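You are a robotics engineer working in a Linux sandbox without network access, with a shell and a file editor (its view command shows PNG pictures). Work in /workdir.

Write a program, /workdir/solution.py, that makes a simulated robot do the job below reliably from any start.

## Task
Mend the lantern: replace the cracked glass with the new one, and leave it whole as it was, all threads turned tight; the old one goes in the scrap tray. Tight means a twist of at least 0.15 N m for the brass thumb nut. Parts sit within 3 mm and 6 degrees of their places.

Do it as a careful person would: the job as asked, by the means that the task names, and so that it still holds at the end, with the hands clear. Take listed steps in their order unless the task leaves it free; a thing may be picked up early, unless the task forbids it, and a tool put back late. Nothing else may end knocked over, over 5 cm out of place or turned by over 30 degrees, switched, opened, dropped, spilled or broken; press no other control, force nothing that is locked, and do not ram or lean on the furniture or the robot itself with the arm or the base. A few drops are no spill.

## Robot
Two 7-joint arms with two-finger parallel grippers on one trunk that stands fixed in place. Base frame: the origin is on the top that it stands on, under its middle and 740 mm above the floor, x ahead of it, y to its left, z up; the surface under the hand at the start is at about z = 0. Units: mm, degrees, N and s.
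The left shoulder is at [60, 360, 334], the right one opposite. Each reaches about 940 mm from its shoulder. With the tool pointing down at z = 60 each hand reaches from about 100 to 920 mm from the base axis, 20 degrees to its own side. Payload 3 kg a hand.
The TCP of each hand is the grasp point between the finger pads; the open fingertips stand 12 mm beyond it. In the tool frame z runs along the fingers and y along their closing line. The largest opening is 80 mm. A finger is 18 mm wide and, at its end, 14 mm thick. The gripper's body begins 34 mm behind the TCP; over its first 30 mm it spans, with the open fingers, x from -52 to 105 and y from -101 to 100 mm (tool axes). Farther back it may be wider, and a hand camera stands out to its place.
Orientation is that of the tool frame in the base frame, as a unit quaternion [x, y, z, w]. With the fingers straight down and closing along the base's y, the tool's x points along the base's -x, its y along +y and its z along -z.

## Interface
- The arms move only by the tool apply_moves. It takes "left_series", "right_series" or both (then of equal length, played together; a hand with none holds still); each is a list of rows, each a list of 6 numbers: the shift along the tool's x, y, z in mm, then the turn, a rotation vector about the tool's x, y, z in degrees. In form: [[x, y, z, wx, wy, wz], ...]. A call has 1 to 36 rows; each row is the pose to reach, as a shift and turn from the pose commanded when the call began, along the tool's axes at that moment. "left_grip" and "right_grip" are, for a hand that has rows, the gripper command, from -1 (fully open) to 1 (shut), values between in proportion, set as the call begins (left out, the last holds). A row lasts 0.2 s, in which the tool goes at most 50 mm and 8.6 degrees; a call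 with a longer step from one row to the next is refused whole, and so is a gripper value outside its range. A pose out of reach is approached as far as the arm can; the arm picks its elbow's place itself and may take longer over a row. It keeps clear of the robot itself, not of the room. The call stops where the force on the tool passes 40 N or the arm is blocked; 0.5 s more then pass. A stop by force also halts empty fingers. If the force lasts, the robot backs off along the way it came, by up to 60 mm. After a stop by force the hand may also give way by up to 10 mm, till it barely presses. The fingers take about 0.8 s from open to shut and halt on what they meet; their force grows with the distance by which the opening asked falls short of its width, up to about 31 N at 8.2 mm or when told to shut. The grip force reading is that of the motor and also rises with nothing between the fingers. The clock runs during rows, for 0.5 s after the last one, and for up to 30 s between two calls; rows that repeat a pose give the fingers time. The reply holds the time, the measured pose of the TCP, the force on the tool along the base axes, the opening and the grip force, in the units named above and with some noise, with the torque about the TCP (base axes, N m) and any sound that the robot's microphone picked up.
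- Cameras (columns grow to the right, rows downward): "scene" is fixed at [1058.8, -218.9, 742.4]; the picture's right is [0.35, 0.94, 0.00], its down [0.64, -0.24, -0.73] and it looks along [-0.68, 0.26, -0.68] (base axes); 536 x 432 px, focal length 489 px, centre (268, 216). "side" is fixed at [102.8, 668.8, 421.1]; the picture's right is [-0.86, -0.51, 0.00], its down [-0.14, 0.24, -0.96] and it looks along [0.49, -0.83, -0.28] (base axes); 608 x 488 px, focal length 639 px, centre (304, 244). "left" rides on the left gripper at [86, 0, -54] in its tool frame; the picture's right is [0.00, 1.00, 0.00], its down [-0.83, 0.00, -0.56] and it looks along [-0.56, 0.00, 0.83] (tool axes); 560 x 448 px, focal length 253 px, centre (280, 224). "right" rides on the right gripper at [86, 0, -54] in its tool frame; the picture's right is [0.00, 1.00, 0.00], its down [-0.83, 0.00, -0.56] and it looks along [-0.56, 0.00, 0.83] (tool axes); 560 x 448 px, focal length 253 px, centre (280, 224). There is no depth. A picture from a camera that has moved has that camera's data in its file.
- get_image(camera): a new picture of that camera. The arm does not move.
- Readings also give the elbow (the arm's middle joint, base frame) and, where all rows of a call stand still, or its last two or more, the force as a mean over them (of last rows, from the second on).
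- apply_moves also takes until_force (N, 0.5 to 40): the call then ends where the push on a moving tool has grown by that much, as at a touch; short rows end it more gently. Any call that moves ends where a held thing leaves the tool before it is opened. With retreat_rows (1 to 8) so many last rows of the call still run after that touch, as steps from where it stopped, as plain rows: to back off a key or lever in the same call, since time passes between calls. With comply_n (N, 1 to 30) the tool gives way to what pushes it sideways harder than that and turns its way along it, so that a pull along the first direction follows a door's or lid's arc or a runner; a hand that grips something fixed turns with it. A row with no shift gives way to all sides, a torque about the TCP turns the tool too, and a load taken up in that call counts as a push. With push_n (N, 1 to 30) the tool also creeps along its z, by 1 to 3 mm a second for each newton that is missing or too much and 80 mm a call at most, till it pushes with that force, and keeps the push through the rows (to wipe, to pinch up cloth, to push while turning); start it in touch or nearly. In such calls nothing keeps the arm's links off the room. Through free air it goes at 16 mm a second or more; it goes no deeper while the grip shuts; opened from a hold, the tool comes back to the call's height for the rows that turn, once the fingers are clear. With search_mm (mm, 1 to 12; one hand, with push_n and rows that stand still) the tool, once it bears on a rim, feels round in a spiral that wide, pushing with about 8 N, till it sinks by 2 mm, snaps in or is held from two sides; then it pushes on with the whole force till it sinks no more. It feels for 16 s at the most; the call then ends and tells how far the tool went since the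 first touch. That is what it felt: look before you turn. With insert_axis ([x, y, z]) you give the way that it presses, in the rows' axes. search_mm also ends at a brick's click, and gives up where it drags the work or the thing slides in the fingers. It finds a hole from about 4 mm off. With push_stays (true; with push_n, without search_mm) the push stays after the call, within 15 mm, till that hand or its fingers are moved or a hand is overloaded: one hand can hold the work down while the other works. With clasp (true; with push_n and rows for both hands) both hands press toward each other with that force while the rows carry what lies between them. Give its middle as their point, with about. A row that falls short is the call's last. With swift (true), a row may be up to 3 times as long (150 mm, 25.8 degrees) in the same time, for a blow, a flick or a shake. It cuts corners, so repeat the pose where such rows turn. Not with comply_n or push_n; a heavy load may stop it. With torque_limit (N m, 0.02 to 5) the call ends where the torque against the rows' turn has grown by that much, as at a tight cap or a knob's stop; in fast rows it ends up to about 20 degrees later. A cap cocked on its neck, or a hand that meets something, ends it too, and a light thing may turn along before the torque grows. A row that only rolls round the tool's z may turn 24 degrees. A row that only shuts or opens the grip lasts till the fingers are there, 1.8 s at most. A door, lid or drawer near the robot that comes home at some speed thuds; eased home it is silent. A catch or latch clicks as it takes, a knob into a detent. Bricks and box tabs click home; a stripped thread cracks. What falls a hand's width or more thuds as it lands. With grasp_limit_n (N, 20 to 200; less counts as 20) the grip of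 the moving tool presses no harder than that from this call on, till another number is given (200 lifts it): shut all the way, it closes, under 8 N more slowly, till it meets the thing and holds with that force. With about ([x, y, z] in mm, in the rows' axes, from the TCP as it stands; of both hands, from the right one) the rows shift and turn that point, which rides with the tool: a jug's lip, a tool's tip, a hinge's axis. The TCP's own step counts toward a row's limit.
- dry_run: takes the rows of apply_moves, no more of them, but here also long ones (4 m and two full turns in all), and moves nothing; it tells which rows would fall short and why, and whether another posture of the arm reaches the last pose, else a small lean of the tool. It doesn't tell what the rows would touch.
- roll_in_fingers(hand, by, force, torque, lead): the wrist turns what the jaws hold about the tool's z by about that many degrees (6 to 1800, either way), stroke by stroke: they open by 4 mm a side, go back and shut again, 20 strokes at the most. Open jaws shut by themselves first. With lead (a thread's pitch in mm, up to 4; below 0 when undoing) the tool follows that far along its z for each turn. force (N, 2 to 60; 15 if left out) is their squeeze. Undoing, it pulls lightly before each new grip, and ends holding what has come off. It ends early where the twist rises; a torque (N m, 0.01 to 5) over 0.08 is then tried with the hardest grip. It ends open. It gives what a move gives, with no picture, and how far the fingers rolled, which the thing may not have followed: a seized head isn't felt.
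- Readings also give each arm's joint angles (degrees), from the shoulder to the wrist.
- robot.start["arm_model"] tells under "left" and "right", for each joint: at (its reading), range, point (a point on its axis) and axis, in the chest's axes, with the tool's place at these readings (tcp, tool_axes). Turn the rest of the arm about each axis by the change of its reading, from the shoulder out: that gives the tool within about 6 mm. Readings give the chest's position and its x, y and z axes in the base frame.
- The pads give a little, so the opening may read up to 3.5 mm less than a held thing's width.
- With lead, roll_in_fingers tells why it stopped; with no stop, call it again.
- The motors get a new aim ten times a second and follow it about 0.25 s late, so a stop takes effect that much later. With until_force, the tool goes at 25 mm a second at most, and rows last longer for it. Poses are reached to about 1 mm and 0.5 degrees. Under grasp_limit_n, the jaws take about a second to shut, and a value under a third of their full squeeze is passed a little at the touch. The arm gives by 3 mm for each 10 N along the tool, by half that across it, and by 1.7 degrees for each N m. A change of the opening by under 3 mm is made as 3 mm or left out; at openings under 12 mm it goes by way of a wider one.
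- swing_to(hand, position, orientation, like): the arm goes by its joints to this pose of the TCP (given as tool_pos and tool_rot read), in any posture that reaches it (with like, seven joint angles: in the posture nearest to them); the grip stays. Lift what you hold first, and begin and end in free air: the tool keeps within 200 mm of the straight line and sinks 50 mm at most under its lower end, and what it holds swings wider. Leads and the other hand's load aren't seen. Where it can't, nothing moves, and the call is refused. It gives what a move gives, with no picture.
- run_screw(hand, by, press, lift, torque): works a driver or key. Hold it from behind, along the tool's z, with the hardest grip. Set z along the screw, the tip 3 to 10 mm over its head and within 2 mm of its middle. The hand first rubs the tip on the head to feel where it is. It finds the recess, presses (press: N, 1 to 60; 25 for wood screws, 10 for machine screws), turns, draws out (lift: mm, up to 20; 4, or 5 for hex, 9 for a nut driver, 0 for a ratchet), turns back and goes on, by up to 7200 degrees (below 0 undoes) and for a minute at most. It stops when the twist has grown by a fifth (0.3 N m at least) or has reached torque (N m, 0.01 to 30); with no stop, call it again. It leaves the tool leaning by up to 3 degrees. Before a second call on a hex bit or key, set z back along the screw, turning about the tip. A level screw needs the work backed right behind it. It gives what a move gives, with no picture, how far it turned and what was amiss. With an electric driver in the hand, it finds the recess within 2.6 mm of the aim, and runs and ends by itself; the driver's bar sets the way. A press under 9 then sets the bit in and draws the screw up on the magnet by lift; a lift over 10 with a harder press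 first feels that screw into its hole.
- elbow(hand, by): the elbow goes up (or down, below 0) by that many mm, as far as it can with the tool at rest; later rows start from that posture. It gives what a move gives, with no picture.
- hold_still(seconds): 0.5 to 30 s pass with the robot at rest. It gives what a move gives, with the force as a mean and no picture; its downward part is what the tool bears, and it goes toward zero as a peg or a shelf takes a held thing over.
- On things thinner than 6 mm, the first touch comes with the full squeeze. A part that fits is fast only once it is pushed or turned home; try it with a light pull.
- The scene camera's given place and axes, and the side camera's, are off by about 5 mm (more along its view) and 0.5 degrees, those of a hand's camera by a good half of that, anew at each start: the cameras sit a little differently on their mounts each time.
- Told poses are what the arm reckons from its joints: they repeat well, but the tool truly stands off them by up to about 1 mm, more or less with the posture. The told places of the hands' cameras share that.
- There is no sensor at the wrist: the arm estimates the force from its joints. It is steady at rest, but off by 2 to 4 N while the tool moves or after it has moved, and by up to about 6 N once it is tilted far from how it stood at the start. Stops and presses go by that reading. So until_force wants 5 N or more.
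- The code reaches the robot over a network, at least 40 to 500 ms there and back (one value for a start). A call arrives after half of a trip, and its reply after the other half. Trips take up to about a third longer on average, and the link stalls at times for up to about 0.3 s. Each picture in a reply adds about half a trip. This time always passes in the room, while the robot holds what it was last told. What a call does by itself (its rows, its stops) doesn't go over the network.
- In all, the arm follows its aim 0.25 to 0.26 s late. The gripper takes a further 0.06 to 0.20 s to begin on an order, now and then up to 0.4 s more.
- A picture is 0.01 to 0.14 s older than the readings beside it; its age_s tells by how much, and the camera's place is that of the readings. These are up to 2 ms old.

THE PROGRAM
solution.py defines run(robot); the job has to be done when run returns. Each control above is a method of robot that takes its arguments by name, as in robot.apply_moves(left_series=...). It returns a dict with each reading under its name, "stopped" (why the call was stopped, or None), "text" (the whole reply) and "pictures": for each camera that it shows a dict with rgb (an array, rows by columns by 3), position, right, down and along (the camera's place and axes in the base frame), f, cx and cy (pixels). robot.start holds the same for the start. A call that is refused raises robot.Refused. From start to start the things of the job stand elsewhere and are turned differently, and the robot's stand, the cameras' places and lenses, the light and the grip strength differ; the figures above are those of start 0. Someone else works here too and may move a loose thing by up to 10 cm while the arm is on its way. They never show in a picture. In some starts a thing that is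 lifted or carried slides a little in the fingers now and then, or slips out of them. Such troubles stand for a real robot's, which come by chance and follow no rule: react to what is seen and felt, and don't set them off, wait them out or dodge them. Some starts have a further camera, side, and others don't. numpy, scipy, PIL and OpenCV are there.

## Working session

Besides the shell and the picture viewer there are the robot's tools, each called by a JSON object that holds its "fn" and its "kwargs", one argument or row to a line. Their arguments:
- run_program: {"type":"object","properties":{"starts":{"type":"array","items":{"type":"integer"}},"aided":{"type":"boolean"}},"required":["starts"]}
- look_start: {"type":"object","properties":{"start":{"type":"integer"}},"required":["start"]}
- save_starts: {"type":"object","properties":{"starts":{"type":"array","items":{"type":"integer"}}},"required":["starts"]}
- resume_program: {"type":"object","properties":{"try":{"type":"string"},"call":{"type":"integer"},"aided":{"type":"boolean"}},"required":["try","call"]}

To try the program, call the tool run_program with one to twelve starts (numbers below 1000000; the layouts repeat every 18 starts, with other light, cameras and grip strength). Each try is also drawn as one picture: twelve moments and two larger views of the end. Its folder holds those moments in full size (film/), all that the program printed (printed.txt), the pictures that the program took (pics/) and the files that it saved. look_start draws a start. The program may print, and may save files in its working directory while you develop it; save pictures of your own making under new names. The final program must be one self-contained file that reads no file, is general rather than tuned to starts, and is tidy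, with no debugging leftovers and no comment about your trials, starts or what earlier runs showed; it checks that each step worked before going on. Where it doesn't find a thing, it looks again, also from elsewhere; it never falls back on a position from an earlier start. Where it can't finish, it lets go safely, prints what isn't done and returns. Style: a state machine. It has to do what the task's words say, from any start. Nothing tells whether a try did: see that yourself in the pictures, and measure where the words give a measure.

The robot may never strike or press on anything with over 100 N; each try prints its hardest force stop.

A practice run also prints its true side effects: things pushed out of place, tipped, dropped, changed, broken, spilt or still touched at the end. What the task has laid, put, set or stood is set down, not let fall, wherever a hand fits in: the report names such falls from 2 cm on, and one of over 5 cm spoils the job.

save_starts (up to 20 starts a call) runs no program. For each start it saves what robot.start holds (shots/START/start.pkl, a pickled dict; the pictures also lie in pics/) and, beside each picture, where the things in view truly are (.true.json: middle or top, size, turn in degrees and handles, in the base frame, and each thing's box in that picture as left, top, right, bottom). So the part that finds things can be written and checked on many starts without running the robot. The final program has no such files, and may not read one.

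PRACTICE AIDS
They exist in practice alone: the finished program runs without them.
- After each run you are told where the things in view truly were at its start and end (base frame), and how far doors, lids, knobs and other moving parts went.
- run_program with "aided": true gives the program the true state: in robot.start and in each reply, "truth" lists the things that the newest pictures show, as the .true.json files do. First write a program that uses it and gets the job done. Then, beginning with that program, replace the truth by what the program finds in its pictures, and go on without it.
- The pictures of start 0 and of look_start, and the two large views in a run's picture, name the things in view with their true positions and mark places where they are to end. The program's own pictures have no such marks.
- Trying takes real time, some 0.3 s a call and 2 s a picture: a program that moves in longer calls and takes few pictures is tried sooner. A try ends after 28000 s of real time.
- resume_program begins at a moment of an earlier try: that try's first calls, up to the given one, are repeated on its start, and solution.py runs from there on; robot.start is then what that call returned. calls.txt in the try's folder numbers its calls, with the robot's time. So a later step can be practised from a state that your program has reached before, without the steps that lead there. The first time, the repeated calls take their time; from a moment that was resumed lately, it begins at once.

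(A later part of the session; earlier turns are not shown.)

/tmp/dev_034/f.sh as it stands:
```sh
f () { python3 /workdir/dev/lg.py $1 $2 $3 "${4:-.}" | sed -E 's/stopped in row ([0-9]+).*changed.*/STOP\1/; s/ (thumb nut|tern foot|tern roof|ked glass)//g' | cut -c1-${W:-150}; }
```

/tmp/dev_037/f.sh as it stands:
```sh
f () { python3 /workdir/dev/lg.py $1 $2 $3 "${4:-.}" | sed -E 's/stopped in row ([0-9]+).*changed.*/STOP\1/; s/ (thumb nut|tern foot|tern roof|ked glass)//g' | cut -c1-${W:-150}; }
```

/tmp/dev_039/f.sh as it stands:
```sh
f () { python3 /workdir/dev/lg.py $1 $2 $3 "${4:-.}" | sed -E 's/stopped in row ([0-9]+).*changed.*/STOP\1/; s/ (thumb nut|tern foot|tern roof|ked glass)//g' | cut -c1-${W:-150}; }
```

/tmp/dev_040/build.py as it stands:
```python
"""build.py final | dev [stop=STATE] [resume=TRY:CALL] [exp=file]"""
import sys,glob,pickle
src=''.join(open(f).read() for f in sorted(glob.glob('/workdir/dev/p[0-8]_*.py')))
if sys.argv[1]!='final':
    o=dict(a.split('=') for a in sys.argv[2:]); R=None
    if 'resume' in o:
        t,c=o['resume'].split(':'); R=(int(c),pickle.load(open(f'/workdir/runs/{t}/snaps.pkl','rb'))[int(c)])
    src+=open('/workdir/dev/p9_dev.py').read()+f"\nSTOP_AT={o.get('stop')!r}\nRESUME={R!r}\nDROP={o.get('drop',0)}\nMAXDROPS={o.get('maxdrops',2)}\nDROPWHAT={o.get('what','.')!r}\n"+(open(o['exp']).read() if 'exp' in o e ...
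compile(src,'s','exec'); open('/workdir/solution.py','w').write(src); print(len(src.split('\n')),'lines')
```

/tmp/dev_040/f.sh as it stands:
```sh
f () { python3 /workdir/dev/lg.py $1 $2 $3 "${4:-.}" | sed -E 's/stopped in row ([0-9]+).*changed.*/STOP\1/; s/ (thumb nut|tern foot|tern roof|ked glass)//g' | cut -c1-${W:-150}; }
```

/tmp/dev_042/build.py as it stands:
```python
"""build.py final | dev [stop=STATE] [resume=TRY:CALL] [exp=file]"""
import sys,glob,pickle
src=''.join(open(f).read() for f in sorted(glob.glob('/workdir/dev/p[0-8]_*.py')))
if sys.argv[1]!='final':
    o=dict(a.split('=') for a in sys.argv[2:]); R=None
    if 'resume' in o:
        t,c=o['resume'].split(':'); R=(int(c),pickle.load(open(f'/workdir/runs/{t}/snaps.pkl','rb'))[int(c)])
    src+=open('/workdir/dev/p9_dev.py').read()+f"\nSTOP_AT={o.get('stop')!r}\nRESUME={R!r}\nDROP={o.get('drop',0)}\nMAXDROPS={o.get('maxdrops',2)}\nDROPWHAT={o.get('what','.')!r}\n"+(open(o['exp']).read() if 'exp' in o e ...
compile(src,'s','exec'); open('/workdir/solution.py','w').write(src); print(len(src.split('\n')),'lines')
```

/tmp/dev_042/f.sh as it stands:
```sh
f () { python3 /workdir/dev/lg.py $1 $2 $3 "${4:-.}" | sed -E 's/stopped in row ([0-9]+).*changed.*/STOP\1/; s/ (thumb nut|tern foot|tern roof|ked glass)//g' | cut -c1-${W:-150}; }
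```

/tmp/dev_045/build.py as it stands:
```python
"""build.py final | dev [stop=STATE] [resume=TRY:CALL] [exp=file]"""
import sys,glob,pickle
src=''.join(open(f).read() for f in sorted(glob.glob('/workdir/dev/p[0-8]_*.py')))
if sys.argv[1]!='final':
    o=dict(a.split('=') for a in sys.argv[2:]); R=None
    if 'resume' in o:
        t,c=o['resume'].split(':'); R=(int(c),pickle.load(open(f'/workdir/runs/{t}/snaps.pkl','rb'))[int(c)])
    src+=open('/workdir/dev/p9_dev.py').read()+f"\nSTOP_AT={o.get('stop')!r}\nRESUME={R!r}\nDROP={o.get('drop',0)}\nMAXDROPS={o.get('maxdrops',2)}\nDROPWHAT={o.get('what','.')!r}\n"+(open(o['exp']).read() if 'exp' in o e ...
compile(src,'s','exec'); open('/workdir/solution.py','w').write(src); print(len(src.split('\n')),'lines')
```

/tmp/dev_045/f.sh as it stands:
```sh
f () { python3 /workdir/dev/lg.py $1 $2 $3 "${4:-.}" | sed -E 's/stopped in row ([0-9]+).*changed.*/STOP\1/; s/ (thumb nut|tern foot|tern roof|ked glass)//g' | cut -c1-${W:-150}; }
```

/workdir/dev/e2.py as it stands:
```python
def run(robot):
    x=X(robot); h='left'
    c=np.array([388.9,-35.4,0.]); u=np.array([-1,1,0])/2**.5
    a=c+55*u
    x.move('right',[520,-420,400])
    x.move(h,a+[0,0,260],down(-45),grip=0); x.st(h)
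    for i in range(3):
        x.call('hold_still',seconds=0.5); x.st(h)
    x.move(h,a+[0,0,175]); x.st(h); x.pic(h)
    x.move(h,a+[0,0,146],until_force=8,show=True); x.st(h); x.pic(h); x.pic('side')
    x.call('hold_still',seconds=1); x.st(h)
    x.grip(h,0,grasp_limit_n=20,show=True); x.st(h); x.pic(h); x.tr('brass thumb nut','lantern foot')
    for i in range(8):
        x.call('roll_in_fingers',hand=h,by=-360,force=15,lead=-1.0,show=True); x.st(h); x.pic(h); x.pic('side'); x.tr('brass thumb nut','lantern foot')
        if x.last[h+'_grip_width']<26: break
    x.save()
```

```bash
cd /workdir; ls runs | tail -3; rm -rf /tmp/dev_045; cp -r dev /tmp/dev_045; grep -E "STATE|PRINT" runs/045_start97/dev.txt | sed -E 's/ dry .*//; s/ t[0-9.]+\]/]/; s/thumb nut//g' | cut -c1-135 | awk '/SET_NUT/{f=1} f' | head -30; echo; grep -E "STATE|PRINT" runs/045_start413/dev.txt | sed -E 's/ dry .*//; s/ t[0-9.]+\]/]/; s/thumb nut//g' | cut -c1-135 | awk '/SET_NUT/{f=1} f' | grep -v "STATE SEARCH" | head -44
```

```text
045_start418
045_start434
045_start97
[1487] STATE SET_NUT nut
[1524] PRINT INJECTED DROP beside [223.8 228.1 175. ]
[1524] PRINT SET_NUT: the nut left the fingers
[1527] STATE SEARCH nut
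[1578] PRINT noted nut TABLE [222.2 228.1   6. ] tilt 0 axis 0  [359.0, -113.0, 6.0] y-10.0 t0 |  [223.0, 228.0, 6.0] y21.0 t0
[1578] STATE PICK_UP nut
[1592] STATE PUT_ASIDE nut
[1595] PRINT PUT_ASIDE: the right arm did not get there: out of reach
[1597] STATE PUT_ASIDE nut
[1607] STATE PICK_UP nut
[1619] STATE SET_NUT nut
[1638] STATE TIGHTEN nut
[1808] PRINT A nut is tight: it stopped the hand at 0.25 N m, then bore 0.32 N m.
[1812] STATE PICK_UP nut
[1820] PRINT PICK_UP: the nut does not stand where it should
[1823] STATE SEARCH nut
[1832] PRINT noted nut TABLE [ 416.9 -103.9    6. ] tilt 0 axis 0  [418.0, -104.0, 6.0] y-5.0 t0
[1832] STATE PICK_UP nut
[1834] PRINT PICK_UP: the right arm did not get there: stopped in row 8 (right hand): the arm was blocked (forearm on something outside
[1837] STATE PICK_UP nut
[1872] STATE PUT_ASIDE nut
[1872] PRINT PUT_ASIDE: the left arm finds no way
[1874] STATE PUT_ASIDE nut
[1874] PRINT PUT_ASIDE: the left arm finds no way
[1876] STATE PUT_ASIDE nut
[1876] PRINT PUT_ASIDE: the left arm finds no way
[1878] STATE PUT_ASIDE nut
[1878] PRINT PUT_ASIDE: the left arm finds no way
[1880] STATE PUT_ASIDE nut
[1880] PRINT PUT_ASIDE: the left arm finds no way

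[457] STATE SET_NUT nut
[472] PRINT INJECTED DROP beside [240.9  18.3 175. ]
[472] PRINT SET_NUT: the nut left the fingers
[502] PRINT noted nut TABLE [240.8  17.6   6. ] tilt 0 axis 0  [350.0, -164.0, 6.0] y154.0 t0 |  [241.0, 18.0, 6.0] y-166.0 t0
[502] STATE MAKE_ROOM nut
[525] PRINT noted nut TABLE [240.7  17.9   6. ] tilt 0 axis 0  [350.0, -164.0, 6.0] y154.0 t0 |  [241.0, 18.0, 6.0] y-166.0 t0
[525] STATE PICK_UP nut
[537] STATE PUT_ASIDE nut
[547] STATE PUT_BACK None
[561] PRINT PUT_BACK: the right arm did not get there: stopped in row 20 (right hand): the held thing left the tool; the commanded pose
[564] STATE PUT_BACK None
[585] STATE PICK_UP nut
[599] STATE SET_NUT nut
[601] PRINT SET_NUT: the nut left the fingers
[628] PRINT noted nut ASTRAY [509.3 -37.7  12.7] tilt 91 axis -174  [350.0, -164.0, 6.0] y154.0 t0 |  [510.0, -38.0, 12.0] y-82.0 t90
[628] STATE PICK_UP nut
[640] STATE PUT_ASIDE nut
[668] PRINT noted nut TABLE [500.   54.8   6. ] tilt 0 axis 0  [350.0, -164.0, 6.0] y154.0 t0 |  [500.0, 55.0, 6.0] y-71.0 t0
[668] STATE PICK_UP nut
[682] STATE SET_NUT nut
[700] STATE TIGHTEN nut
[983] PRINT A nut is tight: it stopped the hand at 0.25 N m, then bore 0.26 N m.
[987] STATE PICK_UP nut
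[987] PRINT PICK_UP: the right arm finds no way
[990] STATE PICK_UP nut
[990] PRINT PICK_UP: the right arm finds no way
[993] STATE MAKE_ROOM nut
[1020] PRINT noted nut TABLE [ 350.3 -164.4    6. ] tilt 0 axis 0  [350.0, -164.0, 6.0] y154.0 t0 |  [274.0, 45.0, 137.0] y-108.0 t0
[1020] STATE PICK_UP nut
[1020] PRINT PICK_UP: the right arm finds no way
[1022] STATE PICK_UP nut
[1022] PRINT PICK_UP: the right arm finds no way
[1024] STATE MAKE_ROOM nut
[1051] PRINT noted nut TABLE [ 350.4 -164.4    6. ] tilt 0 axis 0  [350.0, -164.0, 6.0] y154.0 t0 |  [264.0, 81.0, 137.0] y-107.0 t0
[1051] STATE PICK_UP nut
[1051] PRINT PICK_UP: the right arm finds no way
[1053] STATE PICK_UP nut
[1053] PRINT PICK_UP: the right arm finds no way
[1055] STATE PICK_UP nut
[1070] PRINT PICK_UP: the left arm finds no way
[1072] STATE PICK_UP nut
[1072] PRINT PICK_UP: the right arm finds no way
[1074] STATE PUT_BACK None
[1092] STATE MAKE_ROOM nut
```

```bash
cd /workdir; . dev/f.sh; W=175 f 045_start97 1812 1872 | grep -v -E " fit |best_fit|guesses" | head -24; grep -E "STATE|PRINT" runs/045_start97/dev.txt | sed -E 's/ dry .*//; s/ t[0-9.]+\]/]/; s/thumb nut//g' | cut -c1-120 | head -24; grep -l "something outside" runs/0[34]*/dev.txt runs/0[34]*/printed.txt | cut -d/ -f2 | sort -u | tr '\n' ' '
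```

```text
[1812] r 4 [216.6 275.5 211.6] y10.9 tilt0.0 e92 F[1.4, 0.4, -2.5] Tz0.2 w32.5 g0.1 
[1812] STATE PICK_UP nut dry 906 real 2346 cpu 51 
[1814] r 32 G-0.1 [ 360.2 -112.7 89.6] y76.1 tilt0.2 e29 F[0.9, 1.6, -0.4] Tz0.21 w43.7 g0.1 
[1816] r 2 [ 358.6 -112.5 90.4] y75.5 tilt0.2 e27 F[0.9, 0.9, 0.0] Tz0.15 w43.7 g0.0 
[1817] r 2 [ 358.7 -112.5 90.3] y75.5 tilt0.4 e27 F[0.9, 0.4, -0.8] Tz0.13 w43.7 g0.0 
[1818] r 2 [ 357.3 -113.4 90.3] y76.0 tilt0.2 e27 F[1.6, 0.8, -0.9] Tz0.09 w43.7 g0.0 
[1819] r 16 {'until_force': 7.0} [ 357.4 -113.9 14.7] y76.0 tilt0.2 e55 F[0.8, 1.7, -1.0] Tz0.29 w43.7 g0.0 
[1820] PRINT PICK_UP: the nut does not stand where it should 
[1821] r 1 G-0.3 [ 357.4 -114.1 14.7] y76.0 tilt0.2 e55 F[0.5, 1.8, -0.9] Tz0.3 w53.6 g0.1 
[1823] r 3 {'until_force': 15.0} [ 357.9 -113.9 25. ] y76.0 tilt0.2 e55 F[0.4, 2.3, -2.6] Tz0.23 w53.6 g0.2 
[1823] STATE SEARCH nut dry 908 real 2363 cpu 52 
[1825] r 12 G-1.0 [ 358.1 -112.3 138.4] y-250.7 tilt0.1 e-22 F[1.0, 1.4, -2.8] Tz0.27 w79.7 g0.2 
[1828] r 9 G-1.0 [ 358.2 -112.8 138.5] y64.4 tilt0.1 e-25 F[0.9, 2.6, -1.9] Tz0.17 w79.7 g0.2 
[1831] r 25 G-1.0 [ 358. -112.5 138.4] y-30.5 tilt0.1 e-85 F[0.4, 0.9, -1.6] Tz0.31 w79.7 g0.1 
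[1832] PRINT noted nut TABLE [ 416.9 -103.9 6. ] tilt 0 axis 0 [418.0, -104.0, 6.0] y-5.0 t0 
[1832] STATE PICK_UP nut dry 911 real 2374 cpu 52 
[1834] r 8 G-0.1 [ 418. -102.1 104.9] y-36.4 tilt0.2 e-102 F[1.8, 1.3, -1.6] Tz0.23 w43.7 g0.0 stopped in row 8 (right hand): the arm was blocked (forearm on something outside
[1834] PRINT PICK_UP: the right arm did not get there: stopped in row 8 (right hand): the arm was blocked (forearm on something outside) 
[1835] r 1 G-0.3 [ 417.8 -102.5 105.2] y-36.4 tilt0.2 e-103 F[1.9, 1.3, -1.3] Tz0.23 w53.6 g0.0 
[1837] r 3 {'until_force': 15.0} [ 417.3 -102.5 115.4] y-36.4 tilt0.2 e-96 F[1.8, -0.1, -3.0] Tz0.2 w53.6 g0.1 
[1837] STATE PICK_UP nut dry 913 real 2380 cpu 53 
[1839] r 9 [ 418.3 -103.2 380. ] y-36.4 tilt0.2 e-150 F[0.9, 0.9, -2.9] Tz0.22 w53.6 g0.0 
[1840] r 0 [ 473.2 -243.1 399.5] y15.7 tilt0.3 e-29 F[1.9, 1.4, -1.5] Tz0.11 w53.6 g0.0 
[1841] dry l 22/36 at [551. -61. 260.] y-83 roll-43 to [ 415. -107. 17.] y-124 the other arm 
[0] STATE SURVEY None
[92] STATE UNSCREW nut
[216] STATE PUT_ASIDE nut
[227] STATE UNSCREW nut
[329] PRINT UNSCREW: the right arm did not get there: out of reach
[332] STATE UNSCREW nut
[504] PRINT INJECTED DROP beside [200.3 243.7 175. ]
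[504] PRINT UNSCREW: the nut left the fingers
[507] STATE SEARCH nut
[926] PRINT noted nut TABLE [199.4 243.4   6. ] tilt 0 axis 0  [359.0, -113.0, 6.0] y-10.0 t0 |  [200.0, 244.0, 6.0] y11
[926] STATE MAKE_ROOM nut
[955] PRINT MAKE_ROOM: the lantern is not where it was
[958] STATE LOOK_AGAIN None
[981] STATE MAKE_ROOM nut
[993] PRINT MAKE_ROOM: the lantern has no free way
[996] STATE MAKE_ROOM nut
[1008] PRINT MAKE_ROOM: the lantern has no free way
[1011] STATE PICK_UP nut
[1025] STATE PUT_ASIDE nut
[1036] STATE PUT_BACK None
[1039] PRINT PUT_BACK: the lantern is not where it was
[1042] STATE LOOK_AGAIN None
[1084] STATE PUT_BACK None
[1096] PRINT PUT_BACK: the lantern has no free way
030_start6 042_start151 045_start97 
```

```bash
cd /workdir; python3 dev/build.py final; python3 dev/lint.py; cp solution.py /tmp/final_046.py; grep -n -E "open\(|pickle|truth|log\(" solution.py | head
```

```text
2320 lines
unknown attrs ['support']
unused attrs []
long lines []
141:    logs = np.log(cv2.GaussianBlur(rgb, (0, 0), 0.7) + 8.0)
222:            blue = np.log(self.map("frost").clip(-20) + 80.0)
```

{"fn": "run_program", "kwargs": {
  "starts": [450,451,452,453,454,455,456,457,458,459,460,461]
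}}

```text
start 450: the program ran to its end; ended at 1386 s after 921 calls; force stops 0; side effects: none; picture: runs/046_start450/film.png
truly, at the start (base frame, mm): glass middle [233.0, 79.0, 55.0], turned 7.0 degrees; lantern roof middle [389.0, -35.0, 161.0], turned 135.0 degrees; brass thumb nut middle [428.0, -74.0, 137.0], turned 135.0 degrees; brass thumb nut middle [350.0, 4.0, 137.0], turned 135.0 degrees; cracked glass middle [389.0, -35.0, 73.0], turned 135.0 degrees; lantern scrap top [620.0, -150.0, 4.0], turned 154.0 degrees; leaflet middle [225.0, -255.0, 133.0], turned 126.0 degrees; scrap tray middle [620.0, -150.0, 18.0], turned 154.0 degrees; lantern foot middle [389.0, -35.0, 71.0], turned 135.0 degrees
truly, at the end (base frame, mm): glass middle [386.0, -34.0, 73.0], turned 108.0 degrees; lantern roof middle [386.0, -34.0, 161.0], turned 135.0 degrees; brass thumb nut middle [424.0, -74.0, 137.0], turned -29.0 degrees; brass thumb nut middle [347.0, 4.0, 137.0], turned -49.0 degrees; cracked glass middle [623.0, -145.0, 59.0], turned 23.0 degrees; lantern scrap top [620.0, -150.0, 4.0], turned 154.0 degrees; leaflet middle [225.0, -255.0, 133.0], turned 126.0 degrees
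A nut is tight: it stopped the hand at 0.25 N m, then bore 0.28 N m.
A nut is tight: it stopped the hand at 0.25 N m, then bore 0.26 N m.
The lantern is mended, and the cracked glass is in the tray.

start 451: the program ran to its end; ended at 1651 s after 977 calls; force stops 0; side effects: none; picture: runs/046_start451/film.png
truly, at the start (base frame, mm): glass middle [400.0, 156.0, 55.0], turned -89.0 degrees; lantern roof middle [460.0, -35.0, 161.0], turned 135.0 degrees; brass thumb nut middle [499.0, -74.0, 137.0], turned 135.0 degrees; brass thumb nut middle [421.0, 4.0, 137.0], turned 135.0 degrees; cracked glass middle [460.0, -35.0, 73.0], turned 135.0 degrees; lantern scrap top [539.0, -205.0, 4.0], turned 38.0 degrees; scrap tray middle [539.0, -205.0, 18.0], turned 38.0 degrees; lantern foot middle [460.0, -35.0, 71.0], turned 135.0 degrees
truly, at the end (base frame, mm): glass middle [458.0, -40.0, 73.0], turned -28.0 degrees; lantern roof middle [459.0, -41.0, 161.0], turned 131.0 degrees; brass thumb nut middle [494.0, -82.0, 137.0], turned -75.0 degrees; brass thumb nut middle [421.0, 1.0, 137.0], turned 98.0 degrees; cracked glass middle [539.0, -204.0, 59.0], turned 80.0 degrees; lantern scrap top [539.0, -205.0, 4.0], turned 38.0 degrees; scrap tray middle [539.0, -205.0, 18.0], turned 38.0 degrees
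PICK_UP: the nut does not stand where it should
A nut is tight: it stopped the hand at 0.25 N m, then bore 0.23 N m.
A nut is tight: it stopped the hand at 0.25 N m, then bore 0.22 N m.
The lantern is mended, and the cracked glass is in the tray.

start 452: the program ran to its end; ended at 1110 s after 837 calls; force stops 0; side effects: none; picture: runs/046_start452/film.png
truly, at the start (base frame, mm): glass middle [354.0, 132.0, 55.0], turned 0.0 degrees; lantern roof middle [460.0, -35.0, 161.0], turned 135.0 degrees; brass thumb nut middle [499.0, -74.0, 137.0], turned 135.0 degrees; brass thumb nut middle [421.0, 4.0, 137.0], turned 135.0 degrees; cracked glass middle [460.0, -35.0, 73.0], turned 135.0 degrees; lantern scrap top [639.0, -162.0, 4.0], turned 156.0 degrees; scrap tray middle [639.0, -162.0, 18.0], turned 156.0 degrees; lantern foot middle [460.0, -35.0, 71.0], turned 135.0 degrees; leaflet middle [250.0, -149.0, 133.0], turned 143.0 degrees
truly, at the end (base frame, mm): glass middle [461.0, -38.0, 73.0], turned 111.0 degrees; lantern roof middle [463.0, -37.0, 161.0], turned 136.0 degrees; brass thumb nut middle [501.0, -76.0, 137.0], turned -164.0 degrees; brass thumb nut middle [422.0, 1.0, 137.0], turned 119.0 degrees; cracked glass middle [641.0, -158.0, 59.0], turned 21.0 degrees; lantern scrap top [639.0, -162.0, 4.0], turned 156.0 degrees; lantern foot middle [461.0, -37.0, 71.0], turned 136.0 degrees
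A nut is tight: it stopped the hand at 0.25 N m, then bore 0.37 N m.
A nut is tight: it stopped the hand at 0.25 N m, then bore 0.45 N m.
The lantern is mended, and the cracked glass is in the tray.

start 453: the program ran to its end; ended at 1497 s after 884 calls; force stops 0; side effects: none; picture: runs/046_start453/film.png
truly, at the start (base frame, mm): glass middle [507.0, 138.0, 55.0], turned 4.0 degrees; lantern roof middle [495.0, -71.0, 161.0], turned 135.0 degrees; brass thumb nut middle [534.0, -110.0, 137.0], turned 135.0 degrees; brass thumb nut middle [456.0, -32.0, 137.0], turned 135.0 degrees; cracked glass middle [495.0, -71.0, 73.0], turned 135.0 degrees; lantern scrap top [712.0, -218.0, 4.0], turned 155.0 degrees; leaflet middle [279.0, -258.0, 133.0], turned 135.0 degrees; scrap tray middle [712.0, -218.0, 18.0], turned 155.0 degrees
truly, at the end (base frame, mm): glass middle [496.0, -72.0, 73.0], turned 174.0 degrees; lantern roof middle [497.0, -72.0, 161.0], turned 136.0 degrees; brass thumb nut middle [536.0, -111.0, 137.0], turned -115.0 degrees; brass thumb nut middle [456.0, -35.0, 137.0], turned -147.0 degrees; cracked glass middle [712.0, -216.0, 59.0], turned 75.0 degrees; lantern scrap top [712.0, -218.0, 4.0], turned 155.0 degrees
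SEAT_GLASS: the new glass left the fingers
A nut is tight: it stopped the hand at 0.25 N m, then bore 0.38 N m.
A nut is tight: it stopped the hand at 0.25 N m, then bore 0.34 N m.
The lantern is mended, and the cracked glass is in the tray.

start 454: the program ran to its end; ended at 1162 s after 855 calls; force stops 0; side effects: none; picture: runs/046_start454/film.png
truly, at the start (base frame, mm): glass middle [306.0, 69.0, 55.0], turned 52.0 degrees; lantern roof middle [495.0, -71.0, 161.0], turned 135.0 degrees; brass thumb nut middle [534.0, -110.0, 137.0], turned 135.0 degrees; brass thumb nut middle [456.0, -32.0, 137.0], turned 135.0 degrees; cracked glass middle [495.0, -71.0, 73.0], turned 135.0 degrees; lantern scrap top [680.0, -188.0, 4.0], turned 132.0 degrees; leaflet middle [330.0, -237.0, 133.0], turned 128.0 degrees; lantern foot middle [495.0, -71.0, 71.0], turned 135.0 degrees; scrap tray middle [680.0, -188.0, 18.0], turned 132.0 degrees
truly, at the end (base frame, mm): glass middle [487.0, -83.0, 73.0], turned 109.0 degrees; lantern roof middle [488.0, -83.0, 161.0], turned 119.0 degrees; brass thumb nut middle [513.0, -132.0, 137.0], turned -147.0 degrees; brass thumb nut middle [461.0, -36.0, 137.0], turned -156.0 degrees; cracked glass middle [679.0, -189.0, 59.0], turned 77.0 degrees; lantern scrap top [680.0, -188.0, 4.0], turned 132.0 degrees; leaflet middle [330.0, -237.0, 133.0], turned 128.0 degrees
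A nut is tight: it stopped the hand at 0.25 N m, then bore 0.29 N m.
A nut is tight: it stopped the hand at 0.25 N m, then bore 0.49 N m.
The lantern is mended, and the cracked glass is in the tray.

start 455: the program ran to its end; ended at 1357 s after 919 calls; force stops 0; side effects: none; picture: runs/046_start455/film.png
truly, at the start (base frame, mm): glass middle [314.0, 68.0, 55.0], turned 97.0 degrees; lantern roof middle [389.0, -35.0, 161.0], turned 135.0 degrees; brass thumb nut middle [428.0, -74.0, 137.0], turned 135.0 degrees; brass thumb nut middle [350.0, 3.0, 137.0], turned 135.0 degrees; cracked glass middle [389.0, -35.0, 73.0], turned 135.0 degrees; lantern scrap top [508.0, -179.0, 4.0], turned 110.0 degrees; scrap tray middle [508.0, -179.0, 18.0], turned 110.0 degrees; lantern foot middle [389.0, -35.0, 71.0], turned 135.0 degrees
truly, at the end (base frame, mm): glass middle [386.0, -42.0, 73.0], turned -175.0 degrees; lantern roof middle [386.0, -41.0, 161.0], turned 138.0 degrees; brass thumb nut middle [426.0, -78.0, 137.0], turned -72.0 degrees; brass thumb nut middle [344.0, -5.0, 137.0], turned -20.0 degrees; cracked glass middle [507.0, -178.0, 59.0], turned 84.0 degrees; lantern scrap top [508.0, -179.0, 4.0], turned 110.0 degrees; scrap tray middle [508.0, -179.0, 18.0], turned 110.0 degrees; lantern foot middle [385.0, -42.0, 71.0], turned 138.0 degrees
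A nut is tight: it stopped the hand at 0.25 N m, then bore 0.40 N m.
A nut is tight: it stopped the hand at 0.25 N m, then bore 0.37 N m.
The lantern is mended, and the cracked glass is in the tray.

start 456: the program ran to its end; ended at 1412 s after 975 calls; force stops 0; side effects: none; picture: runs/046_start456/film.png
truly, at the start (base frame, mm): glass middle [328.0, 70.0, 55.0], turned 119.0 degrees; lantern roof middle [460.0, -35.0, 161.0], turned 135.0 degrees; brass thumb nut middle [499.0, -74.0, 137.0], turned 135.0 degrees; brass thumb nut middle [421.0, 4.0, 137.0], turned 135.0 degrees; cracked glass middle [460.0, -35.0, 73.0], turned 135.0 degrees; lantern scrap top [641.0, -92.0, 4.0], turned 140.0 degrees; leaflet middle [344.0, -286.0, 133.0], turned 150.0 degrees; lantern foot middle [460.0, -35.0, 71.0], turned 135.0 degrees; scrap tray middle [641.0, -92.0, 18.0], turned 140.0 degrees
truly, at the end (base frame, mm): glass middle [454.0, -36.0, 73.0], turned 170.0 degrees; lantern roof middle [454.0, -37.0, 161.0], turned 134.0 degrees; brass thumb nut middle [492.0, -76.0, 137.0], turned 177.0 degrees; brass thumb nut middle [416.0, 3.0, 137.0], turned 52.0 degrees; cracked glass middle [640.0, -90.0, 59.0], turned 111.0 degrees; lantern scrap top [641.0, -92.0, 4.0], turned 140.0 degrees; leaflet middle [344.0, -286.0, 133.0], turned 150.0 degrees; lantern foot middle [454.0, -37.0, 71.0], turned 134.0 degrees
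PICK_UP: the nut does not stand where it should
SET_NUT: the nut does not go into its place
A nut is tight: it stopped the hand at 0.25 N m, then bore 0.36 N m.
A nut is tight: it stopped the hand at 0.25 N m, then bore 0.35 N m.
The lantern is mended, and the cracked glass is in the tray.

start 457: the program ran to its end; ended at 1349 s after 1262 calls; force stops 0; side effects: none; picture: runs/046_start457/film.png
truly, at the start (base frame, mm): glass middle [23.0, 198.0, 55.0], turned -44.0 degrees; lantern roof middle [247.0, 318.0, 161.0], turned -135.0 degrees; brass thumb nut middle [286.0, 357.0, 137.0], turned -135.0 degrees; brass thumb nut middle [209.0, 279.0, 137.0], turned -135.0 degrees; cracked glass middle [247.0, 318.0, 73.0], turned -135.0 degrees; lantern scrap top [337.0, 510.0, 4.0], turned -150.0 degrees; leaflet middle [470.0, 137.0, 133.0], turned -149.0 degrees; scrap tray middle [337.0, 510.0, 18.0], turned -150.0 degrees; lantern foot middle [247.0, 318.0, 71.0], turned -135.0 degrees
truly, at the end (base frame, mm): glass middle [250.0, 318.0, 73.0], turned 120.0 degrees; lantern roof middle [251.0, 318.0, 161.0], turned -142.0 degrees; brass thumb nut middle [293.0, 352.0, 137.0], turned -12.0 degrees; brass thumb nut middle [207.0, 282.0, 137.0], turned -172.0 degrees; cracked glass middle [338.0, 507.0, 59.0], turned -130.0 degrees; lantern scrap top [337.0, 510.0, 4.0], turned -150.0 degrees; leaflet middle [470.0, 137.0, 133.0], turned -149.0 degrees
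A nut is tight: it stopped the hand at 0.25 N m, then bore 0.34 N m.
A nut is tight: it stopped the hand at 0.25 N m, then bore 0.46 N m.
The lantern is mended, and the cracked glass is in the tray.

start 458: the program ran to its end; ended at 1554 s after 918 calls; force stops 0; side effects: none; picture: runs/046_start458/film.png
truly, at the start (base frame, mm): glass middle [344.0, 71.0, 55.0], turned 122.0 degrees; lantern roof middle [460.0, -35.0, 161.0], turned 135.0 degrees; brass thumb nut middle [498.0, -74.0, 137.0], turned 135.0 degrees; brass thumb nut middle [421.0, 3.0, 137.0], turned 135.0 degrees; cracked glass middle [460.0, -35.0, 73.0], turned 135.0 degrees; lantern scrap top [659.0, -127.0, 4.0], turned 142.0 degrees; scrap tray middle [659.0, -127.0, 18.0], turned 142.0 degrees; leaflet middle [279.0, -276.0, 133.0], turned 135.0 degrees; lantern foot middle [460.0, -35.0, 71.0], turned 135.0 degrees
truly, at the end (base frame, mm): glass middle [457.0, -41.0, 73.0], turned 178.0 degrees; lantern roof middle [458.0, -41.0, 161.0], turned 127.0 degrees; brass thumb nut middle [490.0, -86.0, 137.0], turned 146.0 degrees; brass thumb nut middle [423.0, 2.0, 137.0], turned 117.0 degrees; cracked glass middle [659.0, -125.0, 59.0], turned 107.0 degrees; lantern scrap top [659.0, -127.0, 4.0], turned 142.0 degrees; lantern foot middle [457.0, -42.0, 71.0], turned 127.0 degrees
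A nut is tight: it stopped the hand at 0.25 N m, then bore 0.30 N m.
A nut is tight: it stopped the hand at 0.25 N m, then bore 0.21 N m.
The lantern is mended, and the cracked glass is in the tray.

start 459: the program ran to its end; ended at 1380 s after 924 calls; force stops 0; side effects: none; picture: runs/046_start459/film.png
truly, at the start (base frame, mm): glass middle [373.0, 139.0, 55.0], turned 82.0 degrees; lantern roof middle [460.0, -106.0, 161.0], turned 135.0 degrees; brass thumb nut middle [499.0, -145.0, 137.0], turned 135.0 degrees; brass thumb nut middle [421.0, -67.0, 137.0], turned 135.0 degrees; cracked glass middle [460.0, -106.0, 73.0], turned 135.0 degrees; lantern scrap top [659.0, -253.0, 4.0], turned 120.0 degrees; scrap tray middle [659.0, -253.0, 18.0], turned 120.0 degrees; lantern foot middle [460.0, -106.0, 71.0], turned 135.0 degrees
truly, at the end (base frame, mm): glass middle [455.0, -114.0, 73.0], turned 162.0 degrees; lantern roof middle [456.0, -114.0, 161.0], turned 140.0 degrees; brass thumb nut middle [498.0, -149.0, 137.0], turned -68.0 degrees; brass thumb nut middle [414.0, -77.0, 137.0], turned -106.0 degrees; cracked glass middle [660.0, -253.0, 59.0], turned 72.0 degrees; lantern scrap top [659.0, -253.0, 4.0], turned 120.0 degrees; lantern foot middle [456.0, -113.0, 71.0], turned 139.0 degrees
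A nut is tight: it stopped the hand at 0.25 N m, then bore 0.33 N m.
A nut is tight: it stopped the hand at 0.25 N m, then bore 0.26 N m.
The lantern is mended, and the cracked glass is in the tray.

start 460: the program ran to its end; ended at 1430 s after 827 calls; force stops 0; side effects: none; picture: runs/046_start460/film.png
truly, at the start (base frame, mm): glass middle [456.0, 156.0, 55.0], turned -150.0 degrees; lantern roof middle [460.0, -35.0, 161.0], turned 135.0 degrees; brass thumb nut middle [499.0, -74.0, 137.0], turned 135.0 degrees; brass thumb nut middle [421.0, 4.0, 137.0], turned 135.0 degrees; cracked glass middle [460.0, -35.0, 73.0], turned 135.0 degrees; lantern scrap top [617.0, -183.0, 4.0], turned 104.0 degrees; scrap tray middle [617.0, -183.0, 18.0], turned 104.0 degrees
truly, at the end (base frame, mm): glass middle [457.0, -33.0, 73.0], turned -61.0 degrees; lantern roof middle [458.0, -33.0, 161.0], turned 144.0 degrees; brass thumb nut middle [502.0, -65.0, 137.0], turned -64.0 degrees; brass thumb nut middle [413.0, -1.0, 137.0], turned 66.0 degrees; cracked glass middle [617.0, -180.0, 59.0], turned 92.0 degrees; lantern scrap top [617.0, -183.0, 4.0], turned 104.0 degrees; lantern foot middle [457.0, -33.0, 71.0], turned 144.0 degrees
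A nut is tight: it stopped the hand at 0.25 N m, then bore 0.36 N m.
A nut is tight: it stopped the hand at 0.25 N m, then bore 0.47 N m.
The lantern is mended, and the cracked glass is in the tray.

start 461: the program ran to its end; ended at 1329 s after 1021 calls; force stops 0; side effects: none; picture: runs/046_start461/film.png
truly, at the start (base frame, mm): glass middle [106.0, 143.0, 55.0], turned 78.0 degrees; lantern roof middle [389.0, 35.0, 161.0], turned 135.0 degrees; brass thumb nut middle [428.0, -4.0, 137.0], turned 135.0 degrees; brass thumb nut middle [350.0, 74.0, 137.0], turned 135.0 degrees; cracked glass middle [389.0, 35.0, 73.0], turned 135.0 degrees; lantern scrap top [526.0, -98.0, 4.0], turned 106.0 degrees; scrap tray middle [526.0, -98.0, 18.0], turned 106.0 degrees; leaflet middle [261.0, -190.0, 133.0], turned 131.0 degrees; lantern foot middle [389.0, 35.0, 71.0], turned 135.0 degrees
truly, at the end (base frame, mm): glass middle [384.0, 23.0, 73.0], turned 166.0 degrees; lantern roof middle [385.0, 24.0, 161.0], turned 139.0 degrees; brass thumb nut middle [426.0, -12.0, 137.0], turned -115.0 degrees; brass thumb nut middle [343.0, 59.0, 137.0], turned 105.0 degrees; cracked glass middle [525.0, -98.0, 59.0], turned 44.0 degrees; lantern scrap top [526.0, -98.0, 4.0], turned 106.0 degrees; leaflet middle [261.0, -190.0, 133.0], turned 131.0 degrees; scrap tray middle [526.0, -98.0, 18.0], turned 106.0 degrees
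A nut is tight: it stopped the hand at 0.25 N m, then bore 0.24 N m.
A nut is tight: it stopped the hand at 0.25 N m, then bore 0.25 N m.
The lantern is mended, and the cracked glass is in the tray.
```

```bash
cd /workdir; cmp solution.py /tmp/final_046.py && echo same; ls runs | tail -15; ls runs/046_start450* | head -20
```

```text
same
045_start418
045_start434
045_start97
046_start450
046_start451
046_start452
046_start453
046_start454
046_start455
046_start456
046_start457
046_start458
046_start459
046_start460
046_start461
calls.txt
film
film.png
pics
printed.txt
solution.py
```

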